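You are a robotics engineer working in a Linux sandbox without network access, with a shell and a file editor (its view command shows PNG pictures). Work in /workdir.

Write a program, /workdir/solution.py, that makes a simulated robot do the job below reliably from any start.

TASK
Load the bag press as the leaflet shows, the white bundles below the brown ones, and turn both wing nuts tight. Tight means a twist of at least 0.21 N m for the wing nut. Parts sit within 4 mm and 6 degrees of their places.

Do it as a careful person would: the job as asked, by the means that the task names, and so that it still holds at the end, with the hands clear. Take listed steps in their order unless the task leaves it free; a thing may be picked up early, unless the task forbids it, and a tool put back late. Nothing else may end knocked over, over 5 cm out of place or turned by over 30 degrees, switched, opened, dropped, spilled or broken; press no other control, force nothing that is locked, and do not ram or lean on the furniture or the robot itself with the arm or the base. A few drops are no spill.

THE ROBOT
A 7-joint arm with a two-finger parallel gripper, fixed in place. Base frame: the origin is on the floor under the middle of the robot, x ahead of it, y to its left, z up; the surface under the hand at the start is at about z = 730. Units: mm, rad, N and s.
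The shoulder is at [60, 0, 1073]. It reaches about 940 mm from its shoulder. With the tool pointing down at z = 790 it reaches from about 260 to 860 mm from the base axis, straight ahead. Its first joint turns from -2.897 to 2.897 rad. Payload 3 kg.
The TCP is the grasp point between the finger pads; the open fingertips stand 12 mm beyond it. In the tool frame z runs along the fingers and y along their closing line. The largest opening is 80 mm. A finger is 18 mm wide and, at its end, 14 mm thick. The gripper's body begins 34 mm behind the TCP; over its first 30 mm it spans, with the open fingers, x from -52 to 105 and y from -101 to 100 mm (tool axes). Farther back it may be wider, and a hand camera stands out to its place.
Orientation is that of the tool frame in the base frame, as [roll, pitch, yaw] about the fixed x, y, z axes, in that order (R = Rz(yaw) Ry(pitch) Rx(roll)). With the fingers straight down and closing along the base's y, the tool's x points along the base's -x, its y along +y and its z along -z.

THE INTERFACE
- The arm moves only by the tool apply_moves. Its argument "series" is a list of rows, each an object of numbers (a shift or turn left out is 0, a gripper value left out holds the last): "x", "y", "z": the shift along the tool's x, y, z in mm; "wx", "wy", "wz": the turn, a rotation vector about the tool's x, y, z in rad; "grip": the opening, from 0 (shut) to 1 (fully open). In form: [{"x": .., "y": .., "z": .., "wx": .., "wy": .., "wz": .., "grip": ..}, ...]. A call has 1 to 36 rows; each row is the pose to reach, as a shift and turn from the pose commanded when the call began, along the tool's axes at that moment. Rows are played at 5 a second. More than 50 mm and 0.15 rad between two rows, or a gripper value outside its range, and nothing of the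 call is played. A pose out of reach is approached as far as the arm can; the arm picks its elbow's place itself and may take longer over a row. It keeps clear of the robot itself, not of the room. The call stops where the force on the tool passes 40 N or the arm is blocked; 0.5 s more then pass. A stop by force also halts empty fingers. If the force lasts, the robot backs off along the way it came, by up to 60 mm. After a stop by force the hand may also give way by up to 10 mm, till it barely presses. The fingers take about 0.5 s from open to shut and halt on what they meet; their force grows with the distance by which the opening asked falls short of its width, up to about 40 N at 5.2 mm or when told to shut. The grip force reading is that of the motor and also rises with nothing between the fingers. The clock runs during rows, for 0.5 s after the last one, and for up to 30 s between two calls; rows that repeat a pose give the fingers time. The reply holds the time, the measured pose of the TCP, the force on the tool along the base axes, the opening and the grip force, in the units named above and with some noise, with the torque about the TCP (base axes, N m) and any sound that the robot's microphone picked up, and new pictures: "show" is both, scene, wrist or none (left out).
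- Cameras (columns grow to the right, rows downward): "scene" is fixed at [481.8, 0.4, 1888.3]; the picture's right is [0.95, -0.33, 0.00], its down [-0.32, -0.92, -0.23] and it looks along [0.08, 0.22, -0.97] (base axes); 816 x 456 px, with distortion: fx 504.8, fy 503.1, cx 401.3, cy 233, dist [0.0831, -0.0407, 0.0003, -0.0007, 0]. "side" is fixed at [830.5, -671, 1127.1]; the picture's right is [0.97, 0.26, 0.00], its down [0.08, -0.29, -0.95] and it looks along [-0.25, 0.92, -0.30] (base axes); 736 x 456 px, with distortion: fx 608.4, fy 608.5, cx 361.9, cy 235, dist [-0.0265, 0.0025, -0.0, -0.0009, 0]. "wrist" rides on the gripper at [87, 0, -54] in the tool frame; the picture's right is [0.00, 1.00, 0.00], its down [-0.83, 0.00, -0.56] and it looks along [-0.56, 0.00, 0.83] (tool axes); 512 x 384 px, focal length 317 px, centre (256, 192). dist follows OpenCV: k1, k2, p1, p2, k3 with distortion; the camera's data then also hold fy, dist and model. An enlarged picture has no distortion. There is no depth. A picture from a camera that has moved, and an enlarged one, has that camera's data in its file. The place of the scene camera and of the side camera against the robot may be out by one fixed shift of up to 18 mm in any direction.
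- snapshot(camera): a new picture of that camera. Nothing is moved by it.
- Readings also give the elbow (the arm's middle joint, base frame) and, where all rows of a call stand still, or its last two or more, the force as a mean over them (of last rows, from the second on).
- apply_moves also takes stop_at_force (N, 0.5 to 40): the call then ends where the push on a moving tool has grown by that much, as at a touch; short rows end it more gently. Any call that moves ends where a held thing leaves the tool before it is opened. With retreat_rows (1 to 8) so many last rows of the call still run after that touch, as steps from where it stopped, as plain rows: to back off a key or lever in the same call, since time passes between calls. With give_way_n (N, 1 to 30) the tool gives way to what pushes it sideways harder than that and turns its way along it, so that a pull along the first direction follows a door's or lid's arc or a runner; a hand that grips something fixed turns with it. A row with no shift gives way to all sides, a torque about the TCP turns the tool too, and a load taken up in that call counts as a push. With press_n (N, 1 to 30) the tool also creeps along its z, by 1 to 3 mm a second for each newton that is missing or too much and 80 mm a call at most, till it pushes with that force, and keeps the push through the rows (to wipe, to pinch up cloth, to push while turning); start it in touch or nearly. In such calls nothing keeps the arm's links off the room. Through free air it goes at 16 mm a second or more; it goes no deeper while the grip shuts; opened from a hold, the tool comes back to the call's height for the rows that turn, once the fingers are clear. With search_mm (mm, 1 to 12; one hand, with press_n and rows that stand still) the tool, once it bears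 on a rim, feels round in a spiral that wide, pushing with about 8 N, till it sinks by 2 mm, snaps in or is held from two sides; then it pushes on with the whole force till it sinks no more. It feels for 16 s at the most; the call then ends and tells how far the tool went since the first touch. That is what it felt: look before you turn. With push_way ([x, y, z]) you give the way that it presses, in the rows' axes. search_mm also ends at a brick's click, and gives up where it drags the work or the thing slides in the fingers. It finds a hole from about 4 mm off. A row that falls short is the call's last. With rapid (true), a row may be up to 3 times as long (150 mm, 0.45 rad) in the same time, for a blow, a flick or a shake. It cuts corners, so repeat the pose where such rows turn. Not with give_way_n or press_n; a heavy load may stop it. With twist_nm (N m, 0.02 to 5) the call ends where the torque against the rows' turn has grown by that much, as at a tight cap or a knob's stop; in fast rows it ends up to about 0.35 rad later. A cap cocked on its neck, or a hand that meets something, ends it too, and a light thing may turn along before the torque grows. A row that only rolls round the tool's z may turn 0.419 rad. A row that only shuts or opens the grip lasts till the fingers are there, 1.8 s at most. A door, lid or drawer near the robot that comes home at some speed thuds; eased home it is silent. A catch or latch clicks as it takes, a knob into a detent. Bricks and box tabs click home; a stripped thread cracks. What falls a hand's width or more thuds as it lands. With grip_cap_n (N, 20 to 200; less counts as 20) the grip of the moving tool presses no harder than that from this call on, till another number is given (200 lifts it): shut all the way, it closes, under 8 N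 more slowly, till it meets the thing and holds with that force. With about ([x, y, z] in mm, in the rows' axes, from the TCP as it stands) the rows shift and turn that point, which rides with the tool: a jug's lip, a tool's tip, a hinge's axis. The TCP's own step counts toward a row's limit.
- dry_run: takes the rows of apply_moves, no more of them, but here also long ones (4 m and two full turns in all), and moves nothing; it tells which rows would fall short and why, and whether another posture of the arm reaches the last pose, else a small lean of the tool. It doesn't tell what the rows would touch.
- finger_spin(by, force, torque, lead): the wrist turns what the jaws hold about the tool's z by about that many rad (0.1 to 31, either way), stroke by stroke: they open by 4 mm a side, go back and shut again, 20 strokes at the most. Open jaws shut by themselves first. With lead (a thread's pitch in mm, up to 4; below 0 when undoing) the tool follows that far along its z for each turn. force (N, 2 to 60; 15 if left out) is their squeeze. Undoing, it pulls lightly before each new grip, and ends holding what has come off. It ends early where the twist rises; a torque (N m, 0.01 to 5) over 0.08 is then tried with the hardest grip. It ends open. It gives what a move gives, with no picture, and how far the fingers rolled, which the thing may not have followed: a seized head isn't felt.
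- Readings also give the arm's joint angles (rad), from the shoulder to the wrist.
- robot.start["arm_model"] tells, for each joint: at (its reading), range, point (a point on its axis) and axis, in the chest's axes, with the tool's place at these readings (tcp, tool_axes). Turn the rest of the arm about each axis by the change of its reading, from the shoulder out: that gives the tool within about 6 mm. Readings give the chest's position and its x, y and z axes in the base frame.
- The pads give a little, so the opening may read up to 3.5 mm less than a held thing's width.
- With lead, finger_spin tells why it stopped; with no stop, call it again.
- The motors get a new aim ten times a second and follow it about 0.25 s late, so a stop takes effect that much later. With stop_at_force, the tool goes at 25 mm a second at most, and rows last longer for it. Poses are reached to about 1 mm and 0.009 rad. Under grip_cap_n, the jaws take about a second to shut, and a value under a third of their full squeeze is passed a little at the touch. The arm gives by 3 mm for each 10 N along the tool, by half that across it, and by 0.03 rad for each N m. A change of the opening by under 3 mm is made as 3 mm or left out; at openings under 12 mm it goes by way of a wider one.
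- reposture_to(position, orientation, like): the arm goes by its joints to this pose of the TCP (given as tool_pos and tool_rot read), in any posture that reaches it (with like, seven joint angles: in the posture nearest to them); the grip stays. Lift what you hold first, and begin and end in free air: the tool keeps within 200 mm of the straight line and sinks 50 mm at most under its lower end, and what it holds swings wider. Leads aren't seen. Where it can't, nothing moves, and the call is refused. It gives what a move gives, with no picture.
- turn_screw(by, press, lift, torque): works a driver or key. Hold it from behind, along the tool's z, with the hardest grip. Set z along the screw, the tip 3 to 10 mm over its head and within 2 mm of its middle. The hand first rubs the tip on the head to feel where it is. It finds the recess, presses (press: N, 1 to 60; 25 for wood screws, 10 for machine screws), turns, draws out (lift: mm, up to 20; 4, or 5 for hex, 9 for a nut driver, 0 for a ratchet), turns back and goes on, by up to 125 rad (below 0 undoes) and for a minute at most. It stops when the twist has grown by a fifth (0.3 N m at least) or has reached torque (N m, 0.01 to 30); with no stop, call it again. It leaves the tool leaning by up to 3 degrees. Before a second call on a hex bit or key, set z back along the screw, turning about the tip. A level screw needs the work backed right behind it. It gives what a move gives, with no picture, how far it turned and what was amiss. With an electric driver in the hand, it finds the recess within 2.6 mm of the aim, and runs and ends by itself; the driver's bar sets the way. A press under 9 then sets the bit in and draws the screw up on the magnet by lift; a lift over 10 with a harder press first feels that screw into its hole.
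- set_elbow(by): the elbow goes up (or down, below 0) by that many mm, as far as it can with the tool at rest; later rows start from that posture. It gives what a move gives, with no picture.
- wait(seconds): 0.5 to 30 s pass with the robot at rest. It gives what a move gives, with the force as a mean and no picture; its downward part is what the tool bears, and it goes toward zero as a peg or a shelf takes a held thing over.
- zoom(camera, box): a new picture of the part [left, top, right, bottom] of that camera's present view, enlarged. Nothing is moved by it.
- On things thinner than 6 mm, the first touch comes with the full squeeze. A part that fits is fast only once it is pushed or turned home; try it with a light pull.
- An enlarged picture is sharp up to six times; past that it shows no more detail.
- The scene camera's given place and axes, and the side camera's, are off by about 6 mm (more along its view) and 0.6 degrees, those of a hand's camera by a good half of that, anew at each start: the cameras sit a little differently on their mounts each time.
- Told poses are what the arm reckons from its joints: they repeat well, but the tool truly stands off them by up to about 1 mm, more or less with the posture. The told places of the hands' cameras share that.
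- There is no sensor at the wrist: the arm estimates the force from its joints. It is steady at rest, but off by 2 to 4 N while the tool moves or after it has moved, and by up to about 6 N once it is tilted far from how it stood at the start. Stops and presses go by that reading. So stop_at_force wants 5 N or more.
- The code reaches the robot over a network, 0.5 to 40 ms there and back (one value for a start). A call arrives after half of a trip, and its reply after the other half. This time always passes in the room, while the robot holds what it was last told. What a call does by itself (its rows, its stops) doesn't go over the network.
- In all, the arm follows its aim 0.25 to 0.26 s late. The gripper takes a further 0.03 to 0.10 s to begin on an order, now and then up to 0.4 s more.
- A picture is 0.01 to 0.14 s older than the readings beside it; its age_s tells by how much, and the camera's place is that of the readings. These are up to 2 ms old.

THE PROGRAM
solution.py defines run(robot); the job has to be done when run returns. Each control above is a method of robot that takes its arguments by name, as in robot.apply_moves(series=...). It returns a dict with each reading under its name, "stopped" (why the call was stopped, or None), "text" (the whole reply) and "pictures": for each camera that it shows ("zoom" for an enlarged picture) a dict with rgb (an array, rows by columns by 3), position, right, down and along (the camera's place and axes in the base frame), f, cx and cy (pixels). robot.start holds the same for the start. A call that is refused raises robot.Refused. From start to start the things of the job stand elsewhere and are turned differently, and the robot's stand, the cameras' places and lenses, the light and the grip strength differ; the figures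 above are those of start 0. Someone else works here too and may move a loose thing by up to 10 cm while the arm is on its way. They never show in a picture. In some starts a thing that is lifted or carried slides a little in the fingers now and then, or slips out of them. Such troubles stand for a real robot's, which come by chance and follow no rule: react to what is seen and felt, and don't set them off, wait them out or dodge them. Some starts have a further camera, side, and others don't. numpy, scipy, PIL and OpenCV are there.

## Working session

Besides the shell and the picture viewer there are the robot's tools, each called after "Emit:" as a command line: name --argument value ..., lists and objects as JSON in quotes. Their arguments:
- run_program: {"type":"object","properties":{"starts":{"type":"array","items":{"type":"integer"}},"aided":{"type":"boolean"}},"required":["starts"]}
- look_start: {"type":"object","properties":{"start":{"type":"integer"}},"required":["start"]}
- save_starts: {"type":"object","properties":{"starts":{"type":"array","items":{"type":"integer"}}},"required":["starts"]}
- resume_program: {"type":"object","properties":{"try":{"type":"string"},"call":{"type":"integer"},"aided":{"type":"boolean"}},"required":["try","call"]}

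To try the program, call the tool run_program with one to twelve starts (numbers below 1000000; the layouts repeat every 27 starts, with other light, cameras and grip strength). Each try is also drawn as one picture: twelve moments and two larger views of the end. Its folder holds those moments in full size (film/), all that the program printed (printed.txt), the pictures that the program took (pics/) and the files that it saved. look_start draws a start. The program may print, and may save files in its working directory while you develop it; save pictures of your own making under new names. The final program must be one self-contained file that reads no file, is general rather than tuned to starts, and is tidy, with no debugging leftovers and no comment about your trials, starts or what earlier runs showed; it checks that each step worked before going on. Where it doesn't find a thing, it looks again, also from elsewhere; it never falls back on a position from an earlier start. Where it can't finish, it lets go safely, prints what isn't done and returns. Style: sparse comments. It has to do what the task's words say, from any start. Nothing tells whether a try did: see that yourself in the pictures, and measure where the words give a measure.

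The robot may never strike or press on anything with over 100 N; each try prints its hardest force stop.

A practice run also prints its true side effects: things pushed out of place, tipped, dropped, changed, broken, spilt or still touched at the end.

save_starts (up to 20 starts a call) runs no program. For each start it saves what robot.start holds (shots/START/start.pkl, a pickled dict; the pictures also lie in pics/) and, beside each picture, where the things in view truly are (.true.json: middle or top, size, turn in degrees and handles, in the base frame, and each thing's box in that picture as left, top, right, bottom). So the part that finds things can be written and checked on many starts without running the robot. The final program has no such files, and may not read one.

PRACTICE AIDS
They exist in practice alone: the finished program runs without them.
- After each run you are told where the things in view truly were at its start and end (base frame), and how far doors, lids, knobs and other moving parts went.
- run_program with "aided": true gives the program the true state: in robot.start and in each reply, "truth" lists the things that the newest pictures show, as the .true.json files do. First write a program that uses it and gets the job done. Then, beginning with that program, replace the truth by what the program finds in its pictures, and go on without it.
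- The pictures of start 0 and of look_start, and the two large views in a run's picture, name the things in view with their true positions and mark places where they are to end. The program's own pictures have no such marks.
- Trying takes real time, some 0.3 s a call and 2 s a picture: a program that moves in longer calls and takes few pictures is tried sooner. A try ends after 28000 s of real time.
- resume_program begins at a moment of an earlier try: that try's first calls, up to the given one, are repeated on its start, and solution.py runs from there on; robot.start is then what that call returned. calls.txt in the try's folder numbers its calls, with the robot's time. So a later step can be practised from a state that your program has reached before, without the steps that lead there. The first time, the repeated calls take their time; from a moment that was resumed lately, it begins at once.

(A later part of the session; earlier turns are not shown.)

```bash
cd /workdir; wc -l src/*; cat dev/build.sh; cat src/a_core.py src/b_arm.py
```

```text
  102 src/a_core.py
  188 src/b_arm.py
  181 src/c_view.py
  100 src/d_models.py
  160 src/e_find.py
  112 src/f_room.py
  196 src/g_plan.py
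   79 src/h_hand.py
  266 src/i_eyes.py
  207 src/j_job.py
 1591 total
#!/bin/bash
cd /workdir
cat src/?_*.py > solution.py
[ "$1" = final ] || cat dev/trace.py $1 >> solution.py
python3 -m py_compile solution.py && (python3 -m pyflakes solution.py 2>/dev/null; wc -l solution.py)
"""Loads the bag press and tightens its two wing nuts. Units: mm, rad, N."""
import heapq
import math
from dataclasses import dataclass
from functools import cache
from itertools import islice, product, takewhile
from math import pi, radians

import cv2
import numpy as np
from scipy.optimize import least_squares
from scipy.spatial.transform import Rotation

UP = np.array([0.0, 0.0, 1.0])


class Trouble(Exception):
    """A step didn't work."""


# ---------------------------------------------------------------- geometry

def rotation(vector):
    return cv2.Rodrigues(np.asarray(vector, float))[0]


def turn_between(a, b):
    """The turn from orientation a to b, as a vector in base axes."""
    return Rotation.from_matrix(b @ a.T).as_rotvec()


def yawed(angle):
    return rotation([0, 0, angle])


def way(angle):
    return np.array([math.cos(angle), math.sin(angle), 0.0])


def heading(v):
    return math.atan2(v[1], v[0])


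def wrap(angle, period=2 * pi):
    return (angle + period / 2) % period - period / 2


def length(v):
    return float(np.linalg.norm(v))


def at_height(p, z):
    return np.array([p[0], p[1], z])


def hand(angle, pitch=0.0):
    """Fingers down, the tool's x at this heading; a positive pitch raises the camera."""
    return yawed(angle) @ np.diag([1.0, -1.0, -1.0]) @ rotation([0, pitch, 0])


@dataclass
class Pose:
    p: np.ndarray
    R: np.ndarray

    def __matmul__(self, other):
        return Pose(self.p + self.R @ other.p, self.R @ other.R)

    def inverse(self):
        return Pose(-self.R.T @ self.p, self.R.T)

    def place(self, points):
        return np.asarray(points, float) @ self.R.T + self.p

    def local(self, points):
        return (np.asarray(points, float) - self.p) @ self.R

    def shifted(self, by):
        return Pose(self.p + by, self.R)

    def lifted_to(self, z):
        return Pose(at_height(self.p, z), self.R)

    def nudged(self, step):
        """Shifted and turned along its own axes."""
        return self @ Pose(np.asarray(step[:3], float), rotation(step[3:]))

    def toward(self, other, part):
        return Pose(self.p + part * (other.p - self.p), rotation(part * turn_between(self.R, other.R)) @ self.R)

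    def apart(self, other):
        return length(other.p - self.p), length(turn_between(self.R, other.R))

    @property
    def yaw(self):
        return heading(self.R[:, 0])


def frame(x=0.0, y=0.0, z=0.0, yaw=0.0):
    return Pose(np.array([x, y, z], float), yawed(yaw))


# ---------------------------------------------------------------- the arm

def tool_pose(reading):
    return Pose(np.array(reading["tool_pos"], float), Rotation.from_euler("xyz", reading["tool_rot"]).as_matrix())


class Chain:
    """The arm's kinematics, with the elbow kept upright."""

    def __init__(self, start):
        model = start["arm_model"]
        chest = Pose(np.array(start["chest position"], float), np.array(start["chest axes"], float).T)
        self.zero = np.array(model["at"])
        self.low, self.high = np.array(model["range"]).T
        self.points = chest.place(model["point"])
        self.axes = np.array(model["axis"]) @ chest.R.T
        self.axes /= np.linalg.norm(self.axes, axis=1, keepdims=True)
        self.tool = Pose(chest.place(model["tcp"]), chest.R @ np.array(model["tool_axes"]).T)
        self.shoulder, elbow, wrist = self.points[[0, 3, 5]]
        self.span = length(elbow - self.shoulder) + length(wrist - elbow)
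        self.wrist = self.tool.local(wrist)

    def azimuth(self, p):
        return heading(p - self.shoulder)

    def radius(self, p):
        return length((p - self.shoulder)[:2])

    def polar(self, azimuth, radius, z):
        return at_height(self.shoulder + radius * way(azimuth), z)

    def forward(self, q):
        R, t = np.eye(3), np.zeros(3)
        points, axes = np.empty((7, 3)), np.empty((7, 3))
        for i, angle in enumerate(q - self.zero):
            points[i], axes[i] = R @ self.points[i] + t, R @ self.axes[i]
            R = R @ rotation(self.axes[i] * angle)
            t = points[i] - R @ self.points[i]
        return Pose(t, R) @ self.tool, points, axes

    def roll_of(self, pose):
        """Roughly the last joint's angle at this pose."""
        z = pose.R[:, 2]
        upright = rotation(np.cross(z, -UP) * math.acos(min(1, -z[2])) / max(length(z[:2]), 1e-9)) @ pose.R
        middle = (self.low[6] + self.high[6]) / 2
        return middle + wrap(pi - heading(upright[:, 0]) + self.azimuth(pose.p) - middle)

    def slack(self, pose):
        """How much farther the arm could stretch."""
        shoulder = pose.local(self.shoulder)
        return self.span - math.hypot(length(shoulder[:2]) - length(self.wrist[:2]), shoulder[2] - self.wrist[2])

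    def solve(self, pose, margin=0.1):
        """Joint angles for the pose, or None where a joint would be nearer than margin to its stop."""
        if self.slack(pose) < 0:
            return None
        q = np.array([self.azimuth(pose.p), 0.6, 0, 1.6, 0, 0.9, self.roll_of(pose)])
        free = [0, 1, 3, 4, 5, 6]
        for _ in range(40):
            tool, points, axes = self.forward(q)
            error = np.r_[(pose.p - tool.p) / 300, turn_between(tool.R, pose.R)]
            if length(error) < 2e-3:
                inside = np.all(q > self.low + margin) and np.all(q < self.high - margin)
                return q if inside and abs(q[4]) < 1.4 else None
            J = np.c_[np.cross(axes, tool.p - points) / 300, axes][free].T
            step = np.linalg.solve(J.T @ J + 1e-3 * np.eye(6), J.T @ error)
            q[free] += step * min(1, 0.5 / length(step))
            q[3] = max(q[3], 0.4)
        return None


class Arm:
    def __init__(self, robot):
        self.robot = robot
        self.chain = Chain(robot.start)
        self.note(robot.start)
        self.aim = self.pose

    def note(self, reply):
        self.reply = reply
        self.pose = tool_pose(reply)
        self.joints = np.array(reply["joint angles"])
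        self.opening = reply["opening"]
        return reply

    def rows(self, poses):
        names = ("x", "y", "z", "wx", "wy", "wz")
        steps = [np.r_[pose.p - self.aim.p, turn_between(self.aim.R, pose.R)].reshape(2, 3) @ self.aim.R
                 for pose in poses]
        return [dict(zip(names, step.ravel().tolist())) for step in steps]

    def play(self, poses, opening=None, **options):
        """Goes through the poses; tells whether it came to the last one."""
        for first in range(0, len(poses), 18):
            part = poses[first:first + 18]
            rows = self.rows(part)
            if opening is not None:
                rows[0]["grip"] = opening / 80
            self.note(self.robot.apply_moves(series=rows, **options))
            off, askew = self.pose.apart(part[-1])
            if self.reply["stopped"] or off > 6 or askew > 0.06:
                self.aim = self.pose
                return False
            self.aim = part[-1] if options else part[-1].toward(self.pose, 0.4)
        return True

    def line(self, goal, step=40, **options):
        off, askew = self.aim.apart(goal)
        n = max(1, math.ceil(off / step), math.ceil(askew / 0.13))
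        return self.play([self.aim.toward(goal, i / n) for i in range(1, n + 1)] + [goal], **options)

    def move(self, goal, **options):
        if not self.line(goal, **options):
            raise Trouble(self.reply["stopped"] or "the arm fell short")

    def settle(self, goal):
        """Works off what is left of the way after a move."""
        self.move(goal)
        for _ in range(4):
            off, askew = self.pose.apart(goal)
            if off < 0.5 and askew < 0.004:
                return
            self.aim = self.pose.toward(self.aim, 0.3)
            self.play([goal] * 2)

    def lower(self, z, force):
        """Goes straight down to z; tells whether it got there without a touch."""
        goal = self.aim.lifted_to(z)
        reached = self.line(goal, step=20, stop_at_force=force)
        self.aim = goal.lifted_to(self.aim.p[2])
        return reached

    def roll(self, angle, sink, step, **options):
        """Turns about the tool's z and sinks along it; tells whether nothing stopped it."""
        n = math.ceil(abs(angle) / step)
        rows = [{"wz": angle * i / n, "z": sink * i / n} for i in range(1, n + 1)]
        self.note(self.robot.apply_moves(series=rows, **options))
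        self.aim = self.pose if self.reply["stopped"] or "press_n" in options else self.aim.nudged([0, 0, sink, 0, 0, angle])
        return not self.reply["stopped"]

    def grip(self, opening, **options):
        self.note(self.robot.apply_moves(series=[{"grip": opening / 80}] * 2, **options))
        return self.opening

    def travel(self, path, opening=None):
        """Follows a long path, and brings the elbow back upright where it drifts."""
        n = math.ceil((len(path) + 1) / math.ceil((len(path) + 1) / 14))
        path = path + path[-1:]
        for first in range(0, len(path), n):
            part = path[first:first + n]
            self.play(part, opening)
            if self.reply["stopped"]:
                raise Trouble(self.reply["stopped"])
            joints = self.chain.solve(part[-1], 0.02)
            if joints is not None and np.abs(joints - self.joints).max() > (0.3 if first + n < len(path) else 0.12):
                self.reposture(part[-1], joints)
        off, askew = self.pose.apart(path[-1])
        if off > 6 or askew > 0.06:
            raise Trouble("the arm fell short")

    def reposture(self, pose, joints):
        angles = Rotation.from_matrix(pose.R).as_euler("xyz")
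        try:
            self.note(self.robot.reposture_to(position=pose.p.tolist(), orientation=angles.tolist(),
                                              like=joints.tolist()))
        except self.robot.Refused:
            return
        self.aim = self.pose

    def sweep(self, start, goal):
        """Poses on an arc round the shoulder, rolling the way that the last joint allows."""
        chain = self.chain
        ends = []
        for pose in (start, goal):
            azimuth, roll = chain.azimuth(pose.p), chain.roll_of(pose)
            lean = turn_between(hand(pi - roll), yawed(-azimuth) @ pose.R)
            ends.append(np.r_[azimuth, chain.radius(pose.p), pose.p[2], roll, lean])

        def pose_at(s):
            azimuth, radius, z, roll, *lean = ends[0] + s * (ends[1] - ends[0])
            return Pose(chain.polar(azimuth, radius, z), yawed(azimuth) @ rotation(lean) @ hand(pi - roll))

        probes = [pose_at(s) for s in np.linspace(0, 1, 13)]
        gaps = np.array([a.apart(b) for a, b in zip(probes, probes[1:])])
        n = max(1, math.ceil(12 * (gaps / [42, 0.135]).max()))
        return [pose_at(i / n) for i in range(1, n + 1)]
```

```bash
cd /workdir; cat src/c_view.py src/d_models.py src/e_find.py
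```

```text
# ---------------------------------------------------------------- pictures

def camera_pose(picture):
    axes = np.c_[picture["right"], picture["down"], picture["along"]]
    return Pose(np.array(picture["position"], float), Rotation.from_matrix(axes).as_matrix())


def sample(image, pixels):
    return cv2.remap(image, np.asarray(pixels, np.float32), None, cv2.INTER_LINEAR, borderMode=cv2.BORDER_REPLICATE)


def ramp(x, zero, one):
    return np.clip((x - zero) / (one - zero), 0, 1)


def edge_strength(change):
    """The size of a change of colour, with hue counting more than brightness."""
    return np.linalg.norm(3 * change - 2 * change.mean(-1, keepdims=True), axis=-1)


class View:
    """A picture and its camera. Its tones are log(red/green), log(blue/green) and log(green)."""

    def __init__(self, picture):
        self.rgb = cv2.GaussianBlur(np.asarray(picture["rgb"], np.float32), (0, 0), 0.7)
        red, green, blue = cv2.split(np.log(self.rgb + 4))
        self.tones = cv2.merge([red - green, blue - green, green])
        self.pose = self.told = camera_pose(picture)
        self.focal = np.array([picture["f"], picture.get("fy", picture["f"])])
        self.middle = np.array([picture["cx"], picture["cy"]]) - 0.5
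        self.radial = picture["dist"][:2] if "dist" in picture else (0, 0)
        self.size = np.array(self.rgb.shape[1::-1])

    def project(self, points):
        local = self.pose.local(points)
        flat = np.clip(local[..., :2] / np.maximum(local[..., 2:], 1), -1.2, 1.2)
        r2 = (flat ** 2).sum(-1, keepdims=True)
        return flat * (1 + self.radial[0] * r2 + self.radial[1] * r2 ** 2) * self.focal + self.middle

    def holds(self, pixels, border=0):
        return np.all((pixels >= border) & (pixels <= self.size - 1 - border), axis=-1)

    def pixels_per_mm(self, point):
        return self.focal[0] / self.pose.local(point)[2]

    def table_tone(self):
        """The table is the greenest large thing in view."""
        tones = self.tones[::3, ::3].reshape(-1, 3)
        return np.median(tones[tones[:, 0] < np.percentile(tones[:, 0], 12) + 0.06], axis=0)

    def on_level(self, pixel, z):
        ray = self.pose.R @ np.r_[(pixel - self.middle) / self.focal, 1]
        return self.pose.p + ray * (z - self.pose.p[2]) / ray[2]

    def edges_near(self, pixels, normals, reach):
        """For each pixel, the offset along its normal to the likeliest edge, and how clear that is."""
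        steps = np.arange(-math.ceil(reach) - 2, math.ceil(reach) + 3)
        grid = pixels[:, None] + steps[:, None] * normals[:, None]
        along = normals[:, None, ::-1] * [1, -1]
        profile = sum(sample(self.rgb, grid + t * along) for t in (-1.5, 0, 1.5)) / 3
        slope = edge_strength(profile[:, 2:] - profile[:, :-2])
        before, here, after = slope[:, :-2], slope[:, 1:-1], slope[:, 2:]
        offsets = steps[2:-2] + np.clip(0.5 * (after - before) / np.maximum(2 * here - before - after, 1e-6), -1, 1)
        clear = here / (here + 15) * ((here >= before) & (here > after))
        best = np.arange(len(pixels)), np.argmax(clear * np.exp(-(offsets / reach) ** 2), axis=1)
        return offsets[best], clear[best]


class Camera:
    """Its told pose is corrected by base, in the base frame, and by mount, in its own."""

    def __init__(self, robot, name):
        self.robot, self.name = robot, name
        self.base = self.mount = frame()

    def corrected(self, view):
        view.pose = self.base @ view.told @ self.mount
        return view

    def snapshot(self):
        return self.corrected(View(self.robot.snapshot(camera=self.name)["pictures"][self.name]))


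class HandCamera(Camera):
    def __init__(self, arm):
        super().__init__(arm.robot, "wrist")
        self.arm = arm
        self.lens = View(arm.robot.start["pictures"]["wrist"])
        self.eye = arm.pose.inverse() @ self.lens.told

    def pose_at(self, tool):
        return tool @ self.eye @ self.mount

    def zoom(self, point, radius):
        lens = self.lens
        lens.pose = self.pose_at(self.arm.pose)
        half = lens.size * np.clip(radius * lens.pixels_per_mm(point) / lens.size[1], 1 / 12, 1 / 2)
        middle = np.clip(lens.project(point), half, lens.size - half)
        box = np.r_[middle - half, middle + half].round().astype(int).tolist()
        return self.corrected(View(self.robot.zoom(camera=self.name, box=box)["pictures"]["zoom"]))


def drawn(view, outline, pose):
    """An outline's points, with their pixels and their normals in the picture."""
    points, tangents = outline(pose.local(view.pose.p))
    pixels = view.project(pose.place(points))
    ahead = view.project(pose.place(points + 0.1 * tangents)) - pixels
    return points, pixels, ahead[:, ::-1] * [1, -1] / (np.linalg.norm(ahead, axis=1, keepdims=True) + 1e-9)


def search_edges(view, outline, guesses, reach, grain):
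    """Slides each guess over the picture, up to reach mm and level; gives (score, pose) pairs, the best first."""
    scale = min(1.0, 1 / (grain * view.pixels_per_mm(guesses[0].p)))
    small = cv2.resize(view.rgb, None, fx=scale, fy=scale, interpolation=cv2.INTER_AREA)
    gx, gy = (cv2.Sobel(small, cv2.CV_32F, *d, scale=0.25) for d in ((1, 0), (0, 1)))
    slopes = [edge_strength(gx * math.cos(a) + gy * math.sin(a)) for a in np.arange(12) * pi / 12]
    n = math.ceil(reach * scale * view.pixels_per_mm(guesses[0].p))
    maps = np.array([np.pad(cv2.GaussianBlur(np.maximum(here - across, 0) / (here + 12), (0, 0), 0.8), 2 * n + 1)
                     for here, across in zip(slopes, slopes[6:] + slopes[:6])])
    windows = np.lib.stride_tricks.sliding_window_view(maps, (2 * n + 1, 2 * n + 1), axis=(1, 2))
    found = []
    for guess in guesses:
        _, pixels, normals = drawn(view, outline, guess)
        bins = np.round(np.arctan2(normals[:, 1], normals[:, 0]) * 12 / pi).astype(int) % 12
        corners = np.round((pixels + 0.5) * scale - 0.5).astype(int) + n + 1
        u, v = np.clip(corners, 0, np.array(windows.shape[2:0:-1]) - 1).T
        _, score, _, shift = cv2.minMaxLoc(windows[bins, v, u].mean(0))
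        pixel = view.project(guess.p) + (np.array(shift) - n) / scale
        found.append((score, Pose(view.on_level(pixel, guess.p[2]), guess.R)))
    return sorted(found, key=lambda pair: -pair[0])


def fit_edges(views, outline, pose_of, spread, reaches):
    """Fits an outline to the edges in the views.

    pose_of(x, view) poses it for the unknowns x, which start at 0 and are known to about spread.
    reaches are the search widths in mm, round by round. Gives x and the share of the outline that lies on an edge.
    """
    spread = np.asarray(spread, float)
    x = np.zeros(len(spread))
    share = 0.0
    for reach in reaches:
        rows = []
        for view in views:
            pose = pose_of(x, view)
            points, pixels, normals = drawn(view, outline, pose)
            seen = view.holds(pixels, 4)
            if seen.sum() < 8:
                continue
            points, pixels, normals = points[seen], pixels[seen], normals[seen]
            wide = max(1.5, reach * view.pixels_per_mm(pose.p))
            offsets, clear = view.edges_near(pixels, normals, wide)
            slopes = [((view.project(pose_of(x + 1e-3 * step, view).place(points)) - pixels) * normals).sum(1) / 1e-3
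                      for step in np.diag(spread)]
            rows.append(np.c_[np.transpose(slopes), offsets, clear, np.full(len(points), wide)])
        if not rows:
            return x, 0.0
        rows = np.vstack(rows)
        J, (offsets, clear, wide) = rows[:, :-3], rows[:, -3:].T
        step = np.zeros(len(x))
        for tolerance in (0.6, 0.4, 0.3, 0.3):
            weights = clear / (1 + ((offsets - J @ step) / (tolerance * wide)) ** 2) ** 2 / (1 + 0.3 * wide) ** 2
            step = np.linalg.solve((J.T * weights) @ J + np.eye(len(x)), (J.T * weights) @ offsets - x / spread)
        x = x + step * spread
        share = float(np.mean(ramp(clear, 0.1, 0.4) * np.exp(-((offsets - J @ step) / (0.7 * wide)) ** 2)))
    return x, share


def fit_pose(views, outline, guess, spread, reaches):
    """Refines a pose; spread holds how far it may be off along and about its own axes."""
    free = np.flatnonzero(spread)

    def pose_of(x, _=None):
        step = np.zeros(6)
        step[free] = x
        return guess.nudged(step)

    x, share = fit_edges(views, outline, pose_of, np.asarray(spread)[free], reaches)
    return pose_of(x), share


# ---------------------------------------------------------------- the parts
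# Each has its origin under its middle. An outline gives the points and tangents of the edges that an eye sees.

TABLE = 730.0
STUD_X = 108.0
STUD_HEIGHT = 142.0
SIZES = {
    "bed": (270, 90, 14), "white bundle": (160, 54, 16), "brown bundle": (160, 54, 16), "board": (256, 56, 10),
    "beam": (256, 56, 22), "rest": (200, 60, 8), "washer": (30, 30, 4), "nut": (18, 50, 26),
    "stud": (10, 10, STUD_HEIGHT), "metal": (44, 44, 20),
}
ORDER = ("white bundle", "board", "white bundle", "board", "brown bundle", "board", "brown bundle", "beam")
WING = np.array([(7, 2.7), (12.3, 2.7), (24, 11.8), (24.8, 14.5), (24.8, 22), (23.6, 24.8), (21, 26), (17.5, 26),
                 (15, 24.3), (7, 11)])
WING_NORMALS = np.array([(b - a)[::-1] * [1, -1] / length(b - a) for a, b in zip(WING, WING[1:])])
HUB_RADIUS, HUB_HEIGHT, BORE_RADIUS = 9.0, 12.3, 5.2


def segment(a, b, gap=5.0):
    a, b = np.array(a, float), np.array(b, float)
    n = max(1, round(length(b - a) / gap))
    return a + np.outer((np.arange(n) + 0.5) / n, b - a), np.tile((b - a) / length(b - a), (n, 1))


def circle(middle, radius, n, facing=0.0, half=pi):
    angles = facing + half * ((np.arange(n) + 0.5) * 2 / n - 1)
    cos, sin = np.cos(angles), np.sin(angles)
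    return middle + radius * np.c_[cos, sin, np.zeros(n)], np.c_[-sin, cos, np.zeros(n)]


def flanks(middle, radius, bottom, top, eye, gap):
    """The two lines that bound an upright cylinder."""
    toward = eye - middle
    angle = math.acos(min(1, radius / max(length(toward[:2]), 1e-6)))
    feet = [middle + radius * way(heading(toward) + side * angle) for side in (-1, 1)]
    return [segment(at_height(foot, bottom), at_height(foot, top), gap) for foot in feet]


def joined(pieces):
    return np.vstack([piece[0] for piece in pieces]), np.vstack([piece[1] for piece in pieces])


def slab_outline(kind, eye):
    half = np.array(SIZES[kind]) / 2
    top = 2 * half[2]
    pieces = []
    for axis, side in product((0, 1), (-1, 1)):
        face_shows = side * eye[axis] > half[axis]
        ends = np.zeros((2, 3))
        ends[:, axis] = side * half[axis]
        ends[:, 1 - axis] = np.array([-1, 1]) * (half[1 - axis] - 3)
        ends[:, 2] = 0 if face_shows and kind != "board" else top
        pieces.append(segment(*ends, gap=8))
    if kind in ("board", "beam"):
        pieces += [circle(np.array([x, 0, top]), 6.2, 20) for x in (-STUD_X, STUD_X)]
    if "bundle" in kind:
        pieces += [segment((x, -24, top), (x, 24, top), 4) for x in (-15, 15)]
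    return joined(pieces)


def stud_outline(eye):
    """With the origin in the middle of the tip."""
    tip = np.zeros(3)
    return joined([circle(tip, 4, 24), circle(-1.5 * UP, 5, 16, heading(eye), 1.8), *flanks(tip, 5, -7, -1.5, eye, 1)])


def washer_outline(eye):
    return joined([circle(4 * UP, 15, 48), circle(4 * UP, 5.5, 24), circle(0 * UP, 15, 14, heading(eye), 1.2)])


def tilt_of(thing):
    return math.acos(np.clip(thing.pose.R[2, 2], -1, 1))


def inside_nut(points):
    x, y, z = np.moveaxis(np.abs(points) * [1, 1, 0] + points * UP, -1, 0)
    r = np.hypot(x, y)
    hub = (r < HUB_RADIUS - 0.2) & (r > BORE_RADIUS + 0.2) & (z > 0.2) & (z < HUB_HEIGHT - 0.2)
    depth = np.stack([y, z], -1) @ WING_NORMALS.T - (WING[:-1] * WING_NORMALS).sum(1)
    return hub | ((x < 1.5) & (y > 7) & (depth.max(-1) < -0.3))


def nut_outline(eye):
    pieces = flanks(np.zeros(3), HUB_RADIUS, 0.5, HUB_HEIGHT - 0.5, eye, 1.5)
    for z, faces_eye in ((0, eye[2] < 0), (HUB_HEIGHT, eye[2] > HUB_HEIGHT)):
        pieces.append(circle(z * UP, HUB_RADIUS, 32))
        if faces_eye:
            pieces.append(circle(z * UP, BORE_RADIUS, 20))
    for side, face in product((-1, 1), (-1, 1)):
        for a, b, normal in zip(WING, WING[1:], WING_NORMALS):
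            rim_shows = normal @ ((side * eye[1], eye[2]) - a) > 0
            if rim_shows != (face * eye[0] > 2):
                pieces.append(segment((1.6 * face, side * a[0], a[1]), (1.6 * face, side * b[0], b[1]), 1.6))
    points, tangents = joined(pieces)
    rays = eye - points
    rays /= np.linalg.norm(rays, axis=1, keepdims=True)
    seen = ~inside_nut(points[:, None] + np.arange(0, 30, 1.5)[:, None] * rays[:, None]).any(1)
    return points[seen], tangents[seen]


# ---------------------------------------------------------------- finding things by colour and size

COLOURS = {"table": (0, 0), "grey": (0.22, 0.04), "wood": (0.36, -0.24), "red": (0.95, -0.14)}
COLOUR_OF = {"bed": "grey", "white bundle": "grey", "brown bundle": "wood", "board": "wood", "rest": "wood",
             "beam": "red"}


@dataclass(eq=False)
class Thing:
    kind: str
    pose: Pose
    score: float = 1.0


class Plan:
    """A view redrawn from straight above at one level, as maps of where each colour is."""

    def __init__(self, view, middle, half, level, grain):
        self.middle, self.grain, self.n = at_height(middle, level), grain, round(half / grain)
        steps = np.arange(-self.n, self.n + 1) * grain
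        x, y = np.meshgrid(steps, steps)
        self.points = self.middle + np.dstack([x, y, np.zeros_like(x)])
        pixels = view.project(self.points)
        self.tones = sample(view.tones, pixels) - view.table_tone()
        nearest = np.argmin([np.linalg.norm(self.tones[..., :2] - tone, axis=-1) for tone in COLOURS.values()], axis=0)
        self.seen = view.holds(pixels)
        self.maps = {name: np.float32((nearest == i) & self.seen) for i, name in enumerate(COLOURS)}

    def best(self, score, angles, count, spacing):
        """The best places for a pattern. score(mean) rates it; mean(colour, x0, x1, y0, y1) averages over a box."""
        size = (2 * self.n + 1,) * 2
        top, top_angle = np.full(size, -np.inf, np.float32), np.zeros(size, np.float32)
        for angle in angles:
            turn = cv2.getRotationMatrix2D((self.n, self.n), math.degrees(angle), 1)
            turned = {}

            def mean(colour, x0, x1, y0, y1):
                if colour not in turned:
                    turned[colour] = cv2.warpAffine(self.maps[colour], turn, size)
                box = [2 * round((d / self.grain - 1) / 2) + 1 for d in (x1 - x0, y1 - y0)]
                shift = np.array([[1, 0, -(x0 + x1) / 2 / self.grain], [0, 1, -(y0 + y1) / 2 / self.grain]])
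                return cv2.warpAffine(cv2.blur(turned[colour], box), shift, size)

            rated = cv2.warpAffine(score(mean), turn, size, flags=cv2.INTER_LINEAR | cv2.WARP_INVERSE_MAP)
            top_angle[rated > top] = angle
            top = np.maximum(top, rated)
        found = []
        for _ in range(count):
            _, value, _, (u, v) = cv2.minMaxLoc(top)
            found.append((value, Pose(self.points[v, u], yawed(float(top_angle[v, u])))))
            cv2.circle(top, (u, v), round(spacing / self.grain), -1.0, -1)
        return found


def find_slabs(view, kind, middle, half, grain, count, base=TABLE):
    x, y, height = np.array(SIZES[kind]) * [0.5, 0.5, 1]
    colour = COLOUR_OF[kind]
    plan = Plan(view, middle, half, base + height, grain)
    if kind == "bed":
        plan.maps[colour] *= ramp(plan.tones[..., 2], 0.3, 0)
    plan.maps["goes on"] = np.maximum(plan.maps[colour], ~plan.seen)
    ends = [(x + 2, x + 12, -y, y), (-x - 12, -x - 2, -y, y)]
    sides = [(-x, x, y + 2, y + 12), (-x, x, -y - 12, -y - 2)]

    def score(mean):
        around = sum(mean("table", *box) for box in ends + sides) / 4
        return mean(colour, -x, x, -y, y) - np.maximum(*(mean("goes on", *box) for box in ends)) - 0.5 * (1 - around)

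    found = plan.best(score, np.radians(np.arange(0, 180, 3)), count, 45)
    return [Thing(kind, pose.lifted_to(base), value) for value, pose in found if value > 0.45]


def find_leaflet(view, middle):
    """Its pose has the origin in the middle of its foot, and y pointing behind it."""
    def score(mean):
        beside = mean("table", 230, 260, 0, 30) + mean("table", -260, -230, 0, 30)
        return np.minimum(1 - mean("table", -205, 205, 0, 20), mean("table", -205, 205, -20, 0)) \
            + 0.25 * beside - mean("table", -200, 200, 20, 150) - 0.5

    plan = Plan(view, middle, 900, TABLE, 4)
    _, rough = plan.best(score, heading(middle) + np.radians(np.arange(-162, -17, 6)), 1, 0)[0]
    value, pose = Plan(view, rough.p, 340, TABLE, 2).best(score, rough.yaw + np.radians(np.arange(-5, 5.5)), 1, 0)[0]
    return [Thing("leaflet", pose, value)] if value > 0.55 else []


def over(thing, points, margin):
    local = np.abs(thing.pose.local(points))
    return (local[..., 0] < SIZES[thing.kind][0] / 2 + margin) & (local[..., 1] < SIZES[thing.kind][1] / 2 + margin)


def find_metal(view, middle, half, grain, known):
    """Small grey things: washers and nuts."""
    plan = Plan(view, middle, half, TABLE + 14, grain)
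    grey = np.uint8(plan.maps["grey"] * (plan.tones[..., 1] > -0.045))
    for thing in known:
        if COLOUR_OF.get(thing.kind) == "grey":
            grey[over(thing, plan.points, 6)] = 0
        if thing.kind == "leaflet":
            x, y, _ = np.moveaxis(thing.pose.local(plan.points), -1, 0)
            grey[(y > -8) & (np.abs(x) < 220 + 0.3 * y)] = 0
    grey = cv2.morphologyEx(grey, cv2.MORPH_OPEN, np.ones((round(5.5 / grain),) * 2))
    _, labels, stats, _ = cv2.connectedComponentsWithStats(grey)
    grey[stats[labels, 2:4].max(-1) * grain > 120] = 0
    rated = cv2.GaussianBlur(np.float32(grey), (0, 0), 12 / grain)
    found = []
    while True:
        _, value, _, (u, v) = cv2.minMaxLoc(rated)
        if value < 0.17:
            return found
        found.append(Thing("metal", Pose(plan.points[v, u], np.eye(3)), value))
        cv2.circle(rated, (u, v), round(32 / grain), 0.0, -1)


def fit_slab(view, kind, guess):
    spread = [4, 4, 0.5, 0, 0, 0.03]
    return fit_pose([view], lambda eye: slab_outline(kind, eye), guess, spread, [5, 3.5, 2.5, 1.5, 1.2])


def find_all_slabs(view, middle, half, grain, wanted, likely):
    """Up to the wanted number of each kind, no two in one place."""
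    wanted, things = dict(wanted), []
    slabs = [thing for kind, count in wanted.items() if count
             for thing in find_slabs(view, kind, middle, half, grain, count + 4)]
    for thing in sorted(slabs, key=lambda thing: -thing.score):
        if wanted[thing.kind] and likely(thing) and not any(over(other, thing.pose.p, 10) for other in things):
            wanted[thing.kind] -= 1
            things.append(thing)
    return things


def best_fit(view, outline, guesses, reach, grain, spread, tries):
    """Searches for a small part and refines the likeliest poses; gives the best one and its share of edges."""
    found = search_edges(view, outline, guesses, reach, grain)[:tries]
    reaches = grain * np.array([3, 2.5, 2, 1.5, 1, 0.8, 0.8])
    return max((fit_pose([view], outline, pose, spread, reaches) for _, pose in found), key=lambda pair: pair[1])


def fit_stud(view, point, reach):
    return best_fit(view, stud_outline, [Pose(point, np.eye(3))], reach, 0.25, [1, 1, 0, 0, 0, 0], 1)


def fit_washer(view, point, reach, levels):
    guesses = [Pose(at_height(point, z), np.eye(3)) for z in levels]
    return best_fit(view, washer_outline, guesses, reach, 0.6, [2, 2, 0.5, 0.01, 0.01, 0], len(levels))


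def nut_middle(pose):
    return pose.place([0, 0, 13])


def fit_nut(view, point, reach):
    """Tries the nut lying, rolled onto a wing, propped up and standing."""
    guesses = []
    for tilt, roll, step in ((90, 0, 10), (90, 22, 15), (90, -22, 15), (125, 0, 15), (0, 0, 10)):
        for yaw in range(0, 360 if tilt else 180, step):
            R = Rotation.from_euler("ZYZ", [yaw, tilt, roll], degrees=True).as_matrix()
            guesses.append(Pose(at_height(point, TABLE + (11 if tilt else 13)) - 13 * R[:, 2], R))
    return best_fit(view, nut_outline, guesses, reach, 0.8, [4, 4, 4, 0.15, 0.15, 0.15], 6)
```

```bash
cd /workdir; cat src/f_room.py src/g_plan.py src/h_hand.py
```

```text
# ---------------------------------------------------------------- room for the hand

def skin(low, high, gap):
    """Points on the faces of a box."""
    points = np.array(list(product(*(np.linspace(a, b, math.ceil((b - a) / gap) + 1) for a, b in zip(low, high)))))
    return points[((points == low) | (points == high)).any(1)]


def skin_of(kind, gap=12):
    x, y, z = SIZES[kind]
    return skin((-x / 2, -y / 2, 0), (x / 2, y / 2, z), gap)


BODY = np.vstack([skin((-52, -101, -110), (52, 101, -34), 11), skin((52, -50, -90), (105, 50, -42), 11),
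                  skin((105, -50, -90), (117, 50, -60), 12), skin((-50, -50, -260), (50, 50, -110), 13)])
FINGER = np.vstack([skin((-9, 0, -11), (9, 14, 12), 5), skin((-10, 0, -34), (10, 26, -11), 7)])
LEAFLET_LEAN = radians(27)


def fingers(opening):
    one = FINGER + [0, opening / 2, 0]
    return np.vstack([one, one * [1, -1, 1]])


def tip_depth(pitch):
    """How far the fingertips stand under the TCP."""
    return 12 * math.cos(pitch) + 9 * abs(math.sin(pitch))


def box_of(thing):
    """The middle and the half sizes."""
    if thing.kind == "leaflet":
        return thing.pose.nudged([0, -6, 0, -LEAFLET_LEAN, 0, 0]) @ frame(0, 80, 150), np.array([222, 80, 160])
    half = np.array(SIZES[thing.kind]) / 2
    return thing.pose @ frame(z=half[2]), half


def middle_of(thing):
    return box_of(thing)[0].p


def gap_to(points, thing):
    middle, half = box_of(thing)
    x, y, z = (np.abs(middle.local(points)) - half).T
    return np.maximum(np.maximum(x, y), z).min()


def clearance(points, things):
    return min((gap_to(points, thing) for thing in things), default=math.inf)


class Room:
    """What is known of the table. The parts of the press are posed in the frame of its bed."""

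    def __init__(self):
        self.things = []
        self.bed = None
        self.parts = [Thing("bed", frame()), Thing("stud", frame(-STUD_X)), Thing("stud", frame(STUD_X))]
        self.area = None

    def of(self, *kinds):
        return [thing for thing in self.things if thing.kind in kinds]

    def press(self):
        return [Thing(part.kind, self.bed @ part.pose) for part in self.parts] if self.bed else []

    def obstacles(self, but=None):
        sure = [thing for thing in self.things if thing.kind != "metal" or thing.score > 0.3]
        return [thing for thing in sure if thing is not but] + self.press()

    def top(self):
        """The height of the stack over the table."""
        return sum(SIZES[part.kind][2] for part in self.parts if part.kind in COLOUR_OF)

    def stud(self, end):
        return self.bed.place([end * STUD_X, 0, STUD_HEIGHT])

    def forget(self, thing):
        self.things = [other for other in self.things if other is not thing]

    def add(self, thing):
        """It takes the place of what was thought to lie there."""
        def replaced(old):
            if old.kind == "leaflet" or (old.kind in COLOUR_OF) != (thing.kind in COLOUR_OF):
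                return False
            if thing.kind in COLOUR_OF:
                return over(thing, old.pose.p, 5)
            return length((middle_of(old) - middle_of(thing))[:2]) < 24

        self.things = [old for old in self.things if not replaced(old)] + [thing]

    def spare(self, tool, opening, but=None):
        """The room that the hand has left at this pose, beyond a margin."""
        body = tool.place(BODY)
        return min(clearance(tool.place(fingers(opening)), self.obstacles(but)) - 1.5,
                   clearance(body, self.obstacles()) - 5, body[:, 2].min() - TABLE - 4)

    def hidden(self, point, eye):
        """Whether the press stands between the two."""
        ray = (eye - point) / length(eye - point)
        return clearance(point + np.outer(np.arange(0, min(400, length(eye - point)), 5), ray), self.press()) < 1

    def mark_area(self):
        """The table reaches at least as far as the things on it."""
        slabs = self.of(*COLOUR_OF) + self.press()[:1]
        self.area = cv2.convexHull(np.float32(np.vstack([slab.pose.place(skin_of(slab.kind, 300)) for slab in slabs])[:, :2]))

    def inside(self, point):
        """How far the point lies within that area."""
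        return cv2.pointPolygonTest(self.area, (float(point[0]), float(point[1])), True)


# ---------------------------------------------------------------- planning

CARRY = TABLE + 195


@dataclass
class Grasp:
    tool: Pose
    opening: float
    width: tuple
    pitch: float = 0.0


class Planner:
    def __init__(self, arm, camera, room):
        self.arm, self.chain, self.camera, self.room = arm, arm.chain, camera, room

    def reaches(self, *poses):
        return all(self.chain.solve(pose) is not None for pose in poses)

    def roll_to(self, pose):
        return abs(self.chain.roll_of(pose) - self.arm.joints[6])

    def best(self, options, but, enough=4.0, least=0.0):
        """Of (cost, grasp) pairs, the cheapest grasp that is in reach and has room; a tight one costs more."""
        rated = []
        for cost, grasp in sorted(options, key=lambda pair: pair[0]):
            if rated and cost >= min(rated)[0]:
                break
            spare = self.chain.slack(grasp.tool) / 2 - 0.5
            if spare >= least:
                spare = min(spare, self.room.spare(grasp.tool, grasp.opening, but))
            if spare >= least and self.reaches(grasp.tool, grasp.tool.lifted_to(CARRY)):
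                rated.append((cost + 5 * max(0, enough - spare), len(rated), grasp))
        return min(rated)[2] if rated else None

    def route(self, goal, load):
        """An arc to the goal; by way of the near side of the table where the direct one is tight."""
        start, chain = self.arm.aim, self.chain
        cloud, things = np.vstack([BODY[::3], load]), self.room.of("leaflet")
        path = self.arm.sweep(start, goal)
        tight = min(20, *(clearance(pose.place(cloud), things) for pose in (start, goal))) - 1
        if all(clearance(pose.place(cloud), things) > tight and chain.solve(pose, 0.03) is not None for pose in path):
            return path
        near = [Pose(chain.polar(chain.azimuth(pose.p), min(chain.radius(pose.p), 540), max(pose.p[2], CARRY)),
                     hand(chain.azimuth(pose.p) + pi - chain.roll_of(pose))) for pose in (start, goal)]
        stops = [start, *near, goal]
        return [pose for a, b in zip(stops, stops[1:]) for pose in self.arm.sweep(a, b)]

    def viewpoints(self, point, angles=(), ahead=0.0):
        """Poses with the point in sight of the hand's camera, at these headings first."""
        chain = self.chain
        azimuth, z = chain.azimuth(point), max(CARRY, point[2] + 170)
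        poses = sorted((Pose(at_height(point + ahead * way(a), z), hand(a)) for a in angles), key=self.roll_to)
        near = chain.polar(azimuth, min(chain.radius(point), 775), z)
        poses += [Pose(near, hand(azimuth + radians(turn))) for turn in (180, 250, 110, 300, 215, 145, 360)]
        for pose in poses:
            clear = self.room.spare(pose, 80) > 5 and not self.room.hidden(point, self.camera.pose_at(pose).p)
            if clear and self.reaches(pose):
                yield pose

    def slab_grasps(self, slab, shifts, pitches):
        width = (40, 56) if "bundle" in slab.kind else (52, 58.5)
        for end, shift, pitch, opening in product((0, pi), shifts, np.radians(pitches), (68, 62)):
            along = slab.pose @ frame(yaw=end)
            tool = Pose(along.place([-shift, 0, 1.5 + tip_depth(pitch)]), along.R @ hand(0, pitch))
            cost = 0.2 * abs(shift - 20) + 15 * abs(pitch) + 68 - opening + 0.3 * self.roll_to(tool)
            yield cost, Grasp(tool, opening, width, pitch)

    def slab_grasp(self, slab, but, least=0.0):
        """The hand holds it off its middle, to fit between the studs with its camera."""
        shifts = (20, 30, 40, 0, -20, -40) if slab.kind == "beam" else (20, 30, 40)
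        return self.best(self.slab_grasps(slab, shifts, [0]), but, least=least)

    def awkward_grasp(self, slab, but, least=0.0):
        """Any hold that will do to move a slab."""
        return self.best(self.slab_grasps(slab, range(-60, 61, 20), (0, 12, -12, 24, -24, 34)), but, least=least)

    def drag(self, slab, step=12):
        """A tool pose with the shut fingers on a slab, and shifts that slide it toward where it can be gripped."""
        room, others = self.room, self.room.obstacles(slab)
        top, outline = slab.pose.place([0, 0, SIZES[slab.kind][2]]), slab.pose.place(skin_of(slab.kind))
        tools = []
        for pitch, turn in product((0, 15, -15, 25, -25, 35), range(0, 360, 15)):
            R = hand(slab.pose.yaw + radians(turn), radians(pitch))
            tools.append(Pose(top - R @ [-9 * np.sign(pitch), 0, 12], R))

        def shift(node):
            return step * np.array([*node, 0])

        @cache
        def works(tool, node):
            pose = tools[tool].shifted(shift(node))
            return self.chain.slack(pose) > 4 and room.spare(pose, 0, slab) > 0 and self.reaches(pose)

        tight = min(6, clearance(outline, others) - 1)
        edge = min(25, room.inside(slab.pose.p)) - 25
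        queue, done, path = [(0.0, [(0, 0)])], set(), []
        while queue and queue[0][0] < 100:
            cost, nodes = heapq.heappop(queue)
            node = nodes[-1]
            if node in done:
                continue
            done.add(node)
            moved, gap = Thing(slab.kind, slab.pose.shifted(shift(node))), clearance(outline + shift(node), others)
            pressable = any(all(works(tool, node) for node in nodes[-2:]) for tool in range(len(tools)))
            if not pressable or gap < tight or room.inside(moved.pose.p) < edge:
                continue
            if len(nodes) > 1 and self.slab_grasp(moved, slab, least=5):
                path = nodes
                break
            if not path and self.awkward_grasp(moved, slab, least=2 * (len(nodes) > 1)):
                path = nodes
            for i, j in product((-1, 0, 1), repeat=2):
                more = math.hypot(i, j) * (1 + max(0, 18 - gap) / 8)
                heapq.heappush(queue, (cost + more, nodes + [(node[0] + i, node[1] + j)]))
        legs = [len(list(takewhile(lambda node: works(tool, node), path[:14]))) for tool in range(len(tools))]
        return (tools[np.argmax(legs)], [shift(node) for node in path[1:max(legs)]]) if len(path) > 1 else None

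    def washer_grasp(self, washer):
        """On the rest it lies on a rib, which the fingertips may only pass by its sides."""
        rests = [rest for rest in self.room.of("rest") if washer.pose.p[2] > TABLE + 12]
        along = rests[0].pose.yaw if rests else 0.0
        options = []
        for turn, pitch in product(range(0, 360, 10), np.radians([0, 8, -8, 15, -15])):
            askew = abs(wrap(turn - 90, 180)) * bool(rests)
            sunk = rests and askew <= 30
            R = hand(along + radians(turn), pitch)
            if sunk:
                tool = Pose(washer.pose.p + 2 * UP - 8 * R[:, 2], R)
            else:
                tool = Pose(washer.pose.p + 0.8 * UP - R @ [-7 * np.sign(pitch), 0, 12], R)
            cost = 5 * (not sunk) + 60 * abs(pitch) + 0.05 * askew + 0.3 * self.roll_to(tool)
            options.append((cost, Grasp(tool, 40, (26, 32), pitch)))
        return self.best(options, washer)

    def over_nut(self, nut, point, angle, pitch):
        """With the fingertips just clear of what the nut lies on."""
        on_rest = [rest for rest in self.room.of("rest") if over(rest, middle_of(nut), 0)]
        floor = TABLE + SIZES["rest"][2] * bool(on_rest)
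        return Pose(at_height(point, floor + 1.6 + tip_depth(pitch)), hand(angle, pitch))

    def raising_grasp(self, nut, but):
        """A lying nut, by its wing tips and from its upper side."""
        options = []
        pitches = ((pi, 42), (pi, 35), (0, -26), (pi, 30), (0, -20)) if tilt_of(nut) < 1.75 else ((pi, 10), (0, -10))
        for turn, pitch in pitches:
            tool = self.over_nut(nut, nut.pose.place([0, 0, 19]), heading(nut.pose.R[:, 2]) + turn, radians(pitch))
            options.append((len(options), Grasp(tool, 62, (45, 52), radians(pitch))))
        return self.best(options, but, enough=2)

    def loose_grasp(self, nut):
        """Any hold that will do to move a nut."""
        span, outward = heading(nut.pose.R[:, 1]), way(self.chain.azimuth(nut.pose.p))
        options = []
        for turn, pitch, short in product(range(0, 360, 10), (0, 15, -15, 25, -28, 35, 44), (0, 8)):
            askew = abs(wrap(turn - 90, 180))
            point = nut.pose.place([0, 0, 19 if askew < 20 else 11]) - short * outward
            tool = self.over_nut(nut, point, span + radians(turn), radians(pitch))
            cost = 0.2 * abs(pitch) + 0.3 * min(askew, 100 - askew) + 2 * short
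            options.append((cost, Grasp(tool, 62 if askew < 70 else 46, (2, 54), radians(pitch))))
        return self.best(options, nut)

    def standing_grasp(self, nut):
        options = []
        for end in (0, pi):
            tool = Pose(nut.pose.place([0, 0, 19]), hand(nut.pose.yaw + end))
            options.append((self.roll_to(tool), Grasp(tool, 62, (45, 52))))
        return self.best(options, nut)

    def free_spots(self):
        """Places on the table with room around them, the handiest first."""
        chain, room = self.chain, self.room
        azimuth = chain.azimuth(room.bed.p)
        spots = [chain.polar(azimuth + radians(turn), radius, TABLE + 5)
                 for turn in range(-60, 61, 3) for radius in range(400, 751, 25)]
        rated = [(min(150, clearance(spot, room.obstacles())), spot) for spot in spots if room.inside(spot) > 25]
        rated.sort(key=lambda pair: 0.2 * abs(chain.radius(pair[1]) - 540) + 0.03 * length(pair[1] - self.arm.pose.p) - pair[0])
        return [spot for gap, spot in rated if gap > 40]

    def setting_down(self, held, pitch, opening, suits=lambda thing: True):
        """A tool pose with this pitch that lays the held thing on a free spot, the fingertips just over the table."""
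        cloud = skin_of(held.kind)
        for spot in self.free_spots():
            poses = [Pose(at_height(spot, TABLE + 1.6 + tip_depth(pitch)), hand(radians(turn), pitch))
                     for turn in range(0, 360, 15)]
            for tool in sorted(poses, key=self.roll_to):
                laid = Thing(held.kind, tool @ held.pose)
                if clearance(laid.pose.place(cloud), self.room.obstacles()) < 15 or self.room.inside(laid.pose.p) < 15:
                    continue
                easy = all(self.chain.solve(pose, 0.25) is not None for pose in (tool, tool.lifted_to(CARRY)))
                if easy and self.room.spare(tool.shifted(6 * UP), opening) > 0 and suits(laid):
                    return tool
        raise Trouble("no free place on the table")


# ---------------------------------------------------------------- moving and holding

class Hand:
    """held is posed in the tool frame."""

    def __init__(self, arm, plan, room):
        self.arm, self.plan, self.room = arm, plan, room
        self.held = self.grasp = None

    def rise(self):
        if self.arm.aim.p[2] < CARRY - 2:
            self.arm.move(self.arm.aim.lifted_to(CARRY))

    def fly(self, goal, opening=None):
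        """Goes to the goal, or to the carrying height over it."""
        self.rise()
        load = self.held.pose.place(skin_of(self.held.kind, 25)) if self.held else fingers(80)
        self.arm.travel(self.plan.route(goal.lifted_to(max(CARRY, goal.p[2])), load), opening)
        self.check_hold()

    def holds(self):
        low, high = self.grasp.width
        return low < self.arm.opening < high

    def check_hold(self):
        if self.held and not self.holds():
            raise Trouble(f"the {self.held.kind} slipped out")

    def hover(self, grasp, gap):
        self.fly(grasp.tool, grasp.opening)
        self.arm.settle(grasp.tool.shifted(gap * UP))

    def take(self, thing, grasp):
        """From the hover over it."""
        arm = self.arm
        if not arm.lower(grasp.tool.p[2], 8) and arm.pose.p[2] > grasp.tool.p[2] + 2:
            raise Trouble(f"the hand met something over the {thing.kind}")
        arm.grip(0, grip_cap_n=28 if "bundle" in thing.kind else 200)
        self.grasp = grasp
        if not self.holds():
            arm.grip(grasp.opening)
            raise Trouble(f"the grip missed the {thing.kind}")
        self.room.forget(thing)
        pose = arm.pose.inverse() @ thing.pose
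        self.held = Thing(thing.kind, pose.shifted([0, -middle_of(Thing(thing.kind, pose))[1], 0]))
        self.rise()
        self.check_hold()

    def release(self):
        self.arm.grip(min(80, max(self.grasp.opening, self.arm.opening + 14)))
        held, self.held = self.held, None
        return Thing(held.kind, self.arm.pose @ held.pose)

    def set_down(self, tool):
        self.fly(tool)
        self.arm.move(tool.shifted(30 * UP))
        self.check_hold()
        self.arm.lower(tool.p[2], 7)
        thing = self.release()
        self.room.add(thing)
        self.rise()
        return thing

    def drag(self, slab):
        """Presses lightly on a slab and slides it a stretch."""
        arm = self.arm
        tool, shifts = self.plan.drag(slab)
        self.fly(tool, 0)
        arm.move(tool.shifted(15 * UP))
        arm.lower(tool.p[2] - 3, 6)
        if arm.pose.p[2] > tool.p[2] + 4:
            raise Trouble(f"the hand met something over the {slab.kind}")
        pressed = tool.lifted_to(min(arm.pose.p[2], tool.p[2]) - 2.5)
        path = [pressed.shifted(part * a + (1 - part) * b) for a, b in zip(shifts, [0 * UP] + shifts) for part in (0.5, 1)]
        arm.play([pressed] + path + path[-1:])
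        slab.pose = slab.pose.shifted(at_height(arm.pose.p - tool.p, 0))
        self.rise()
```

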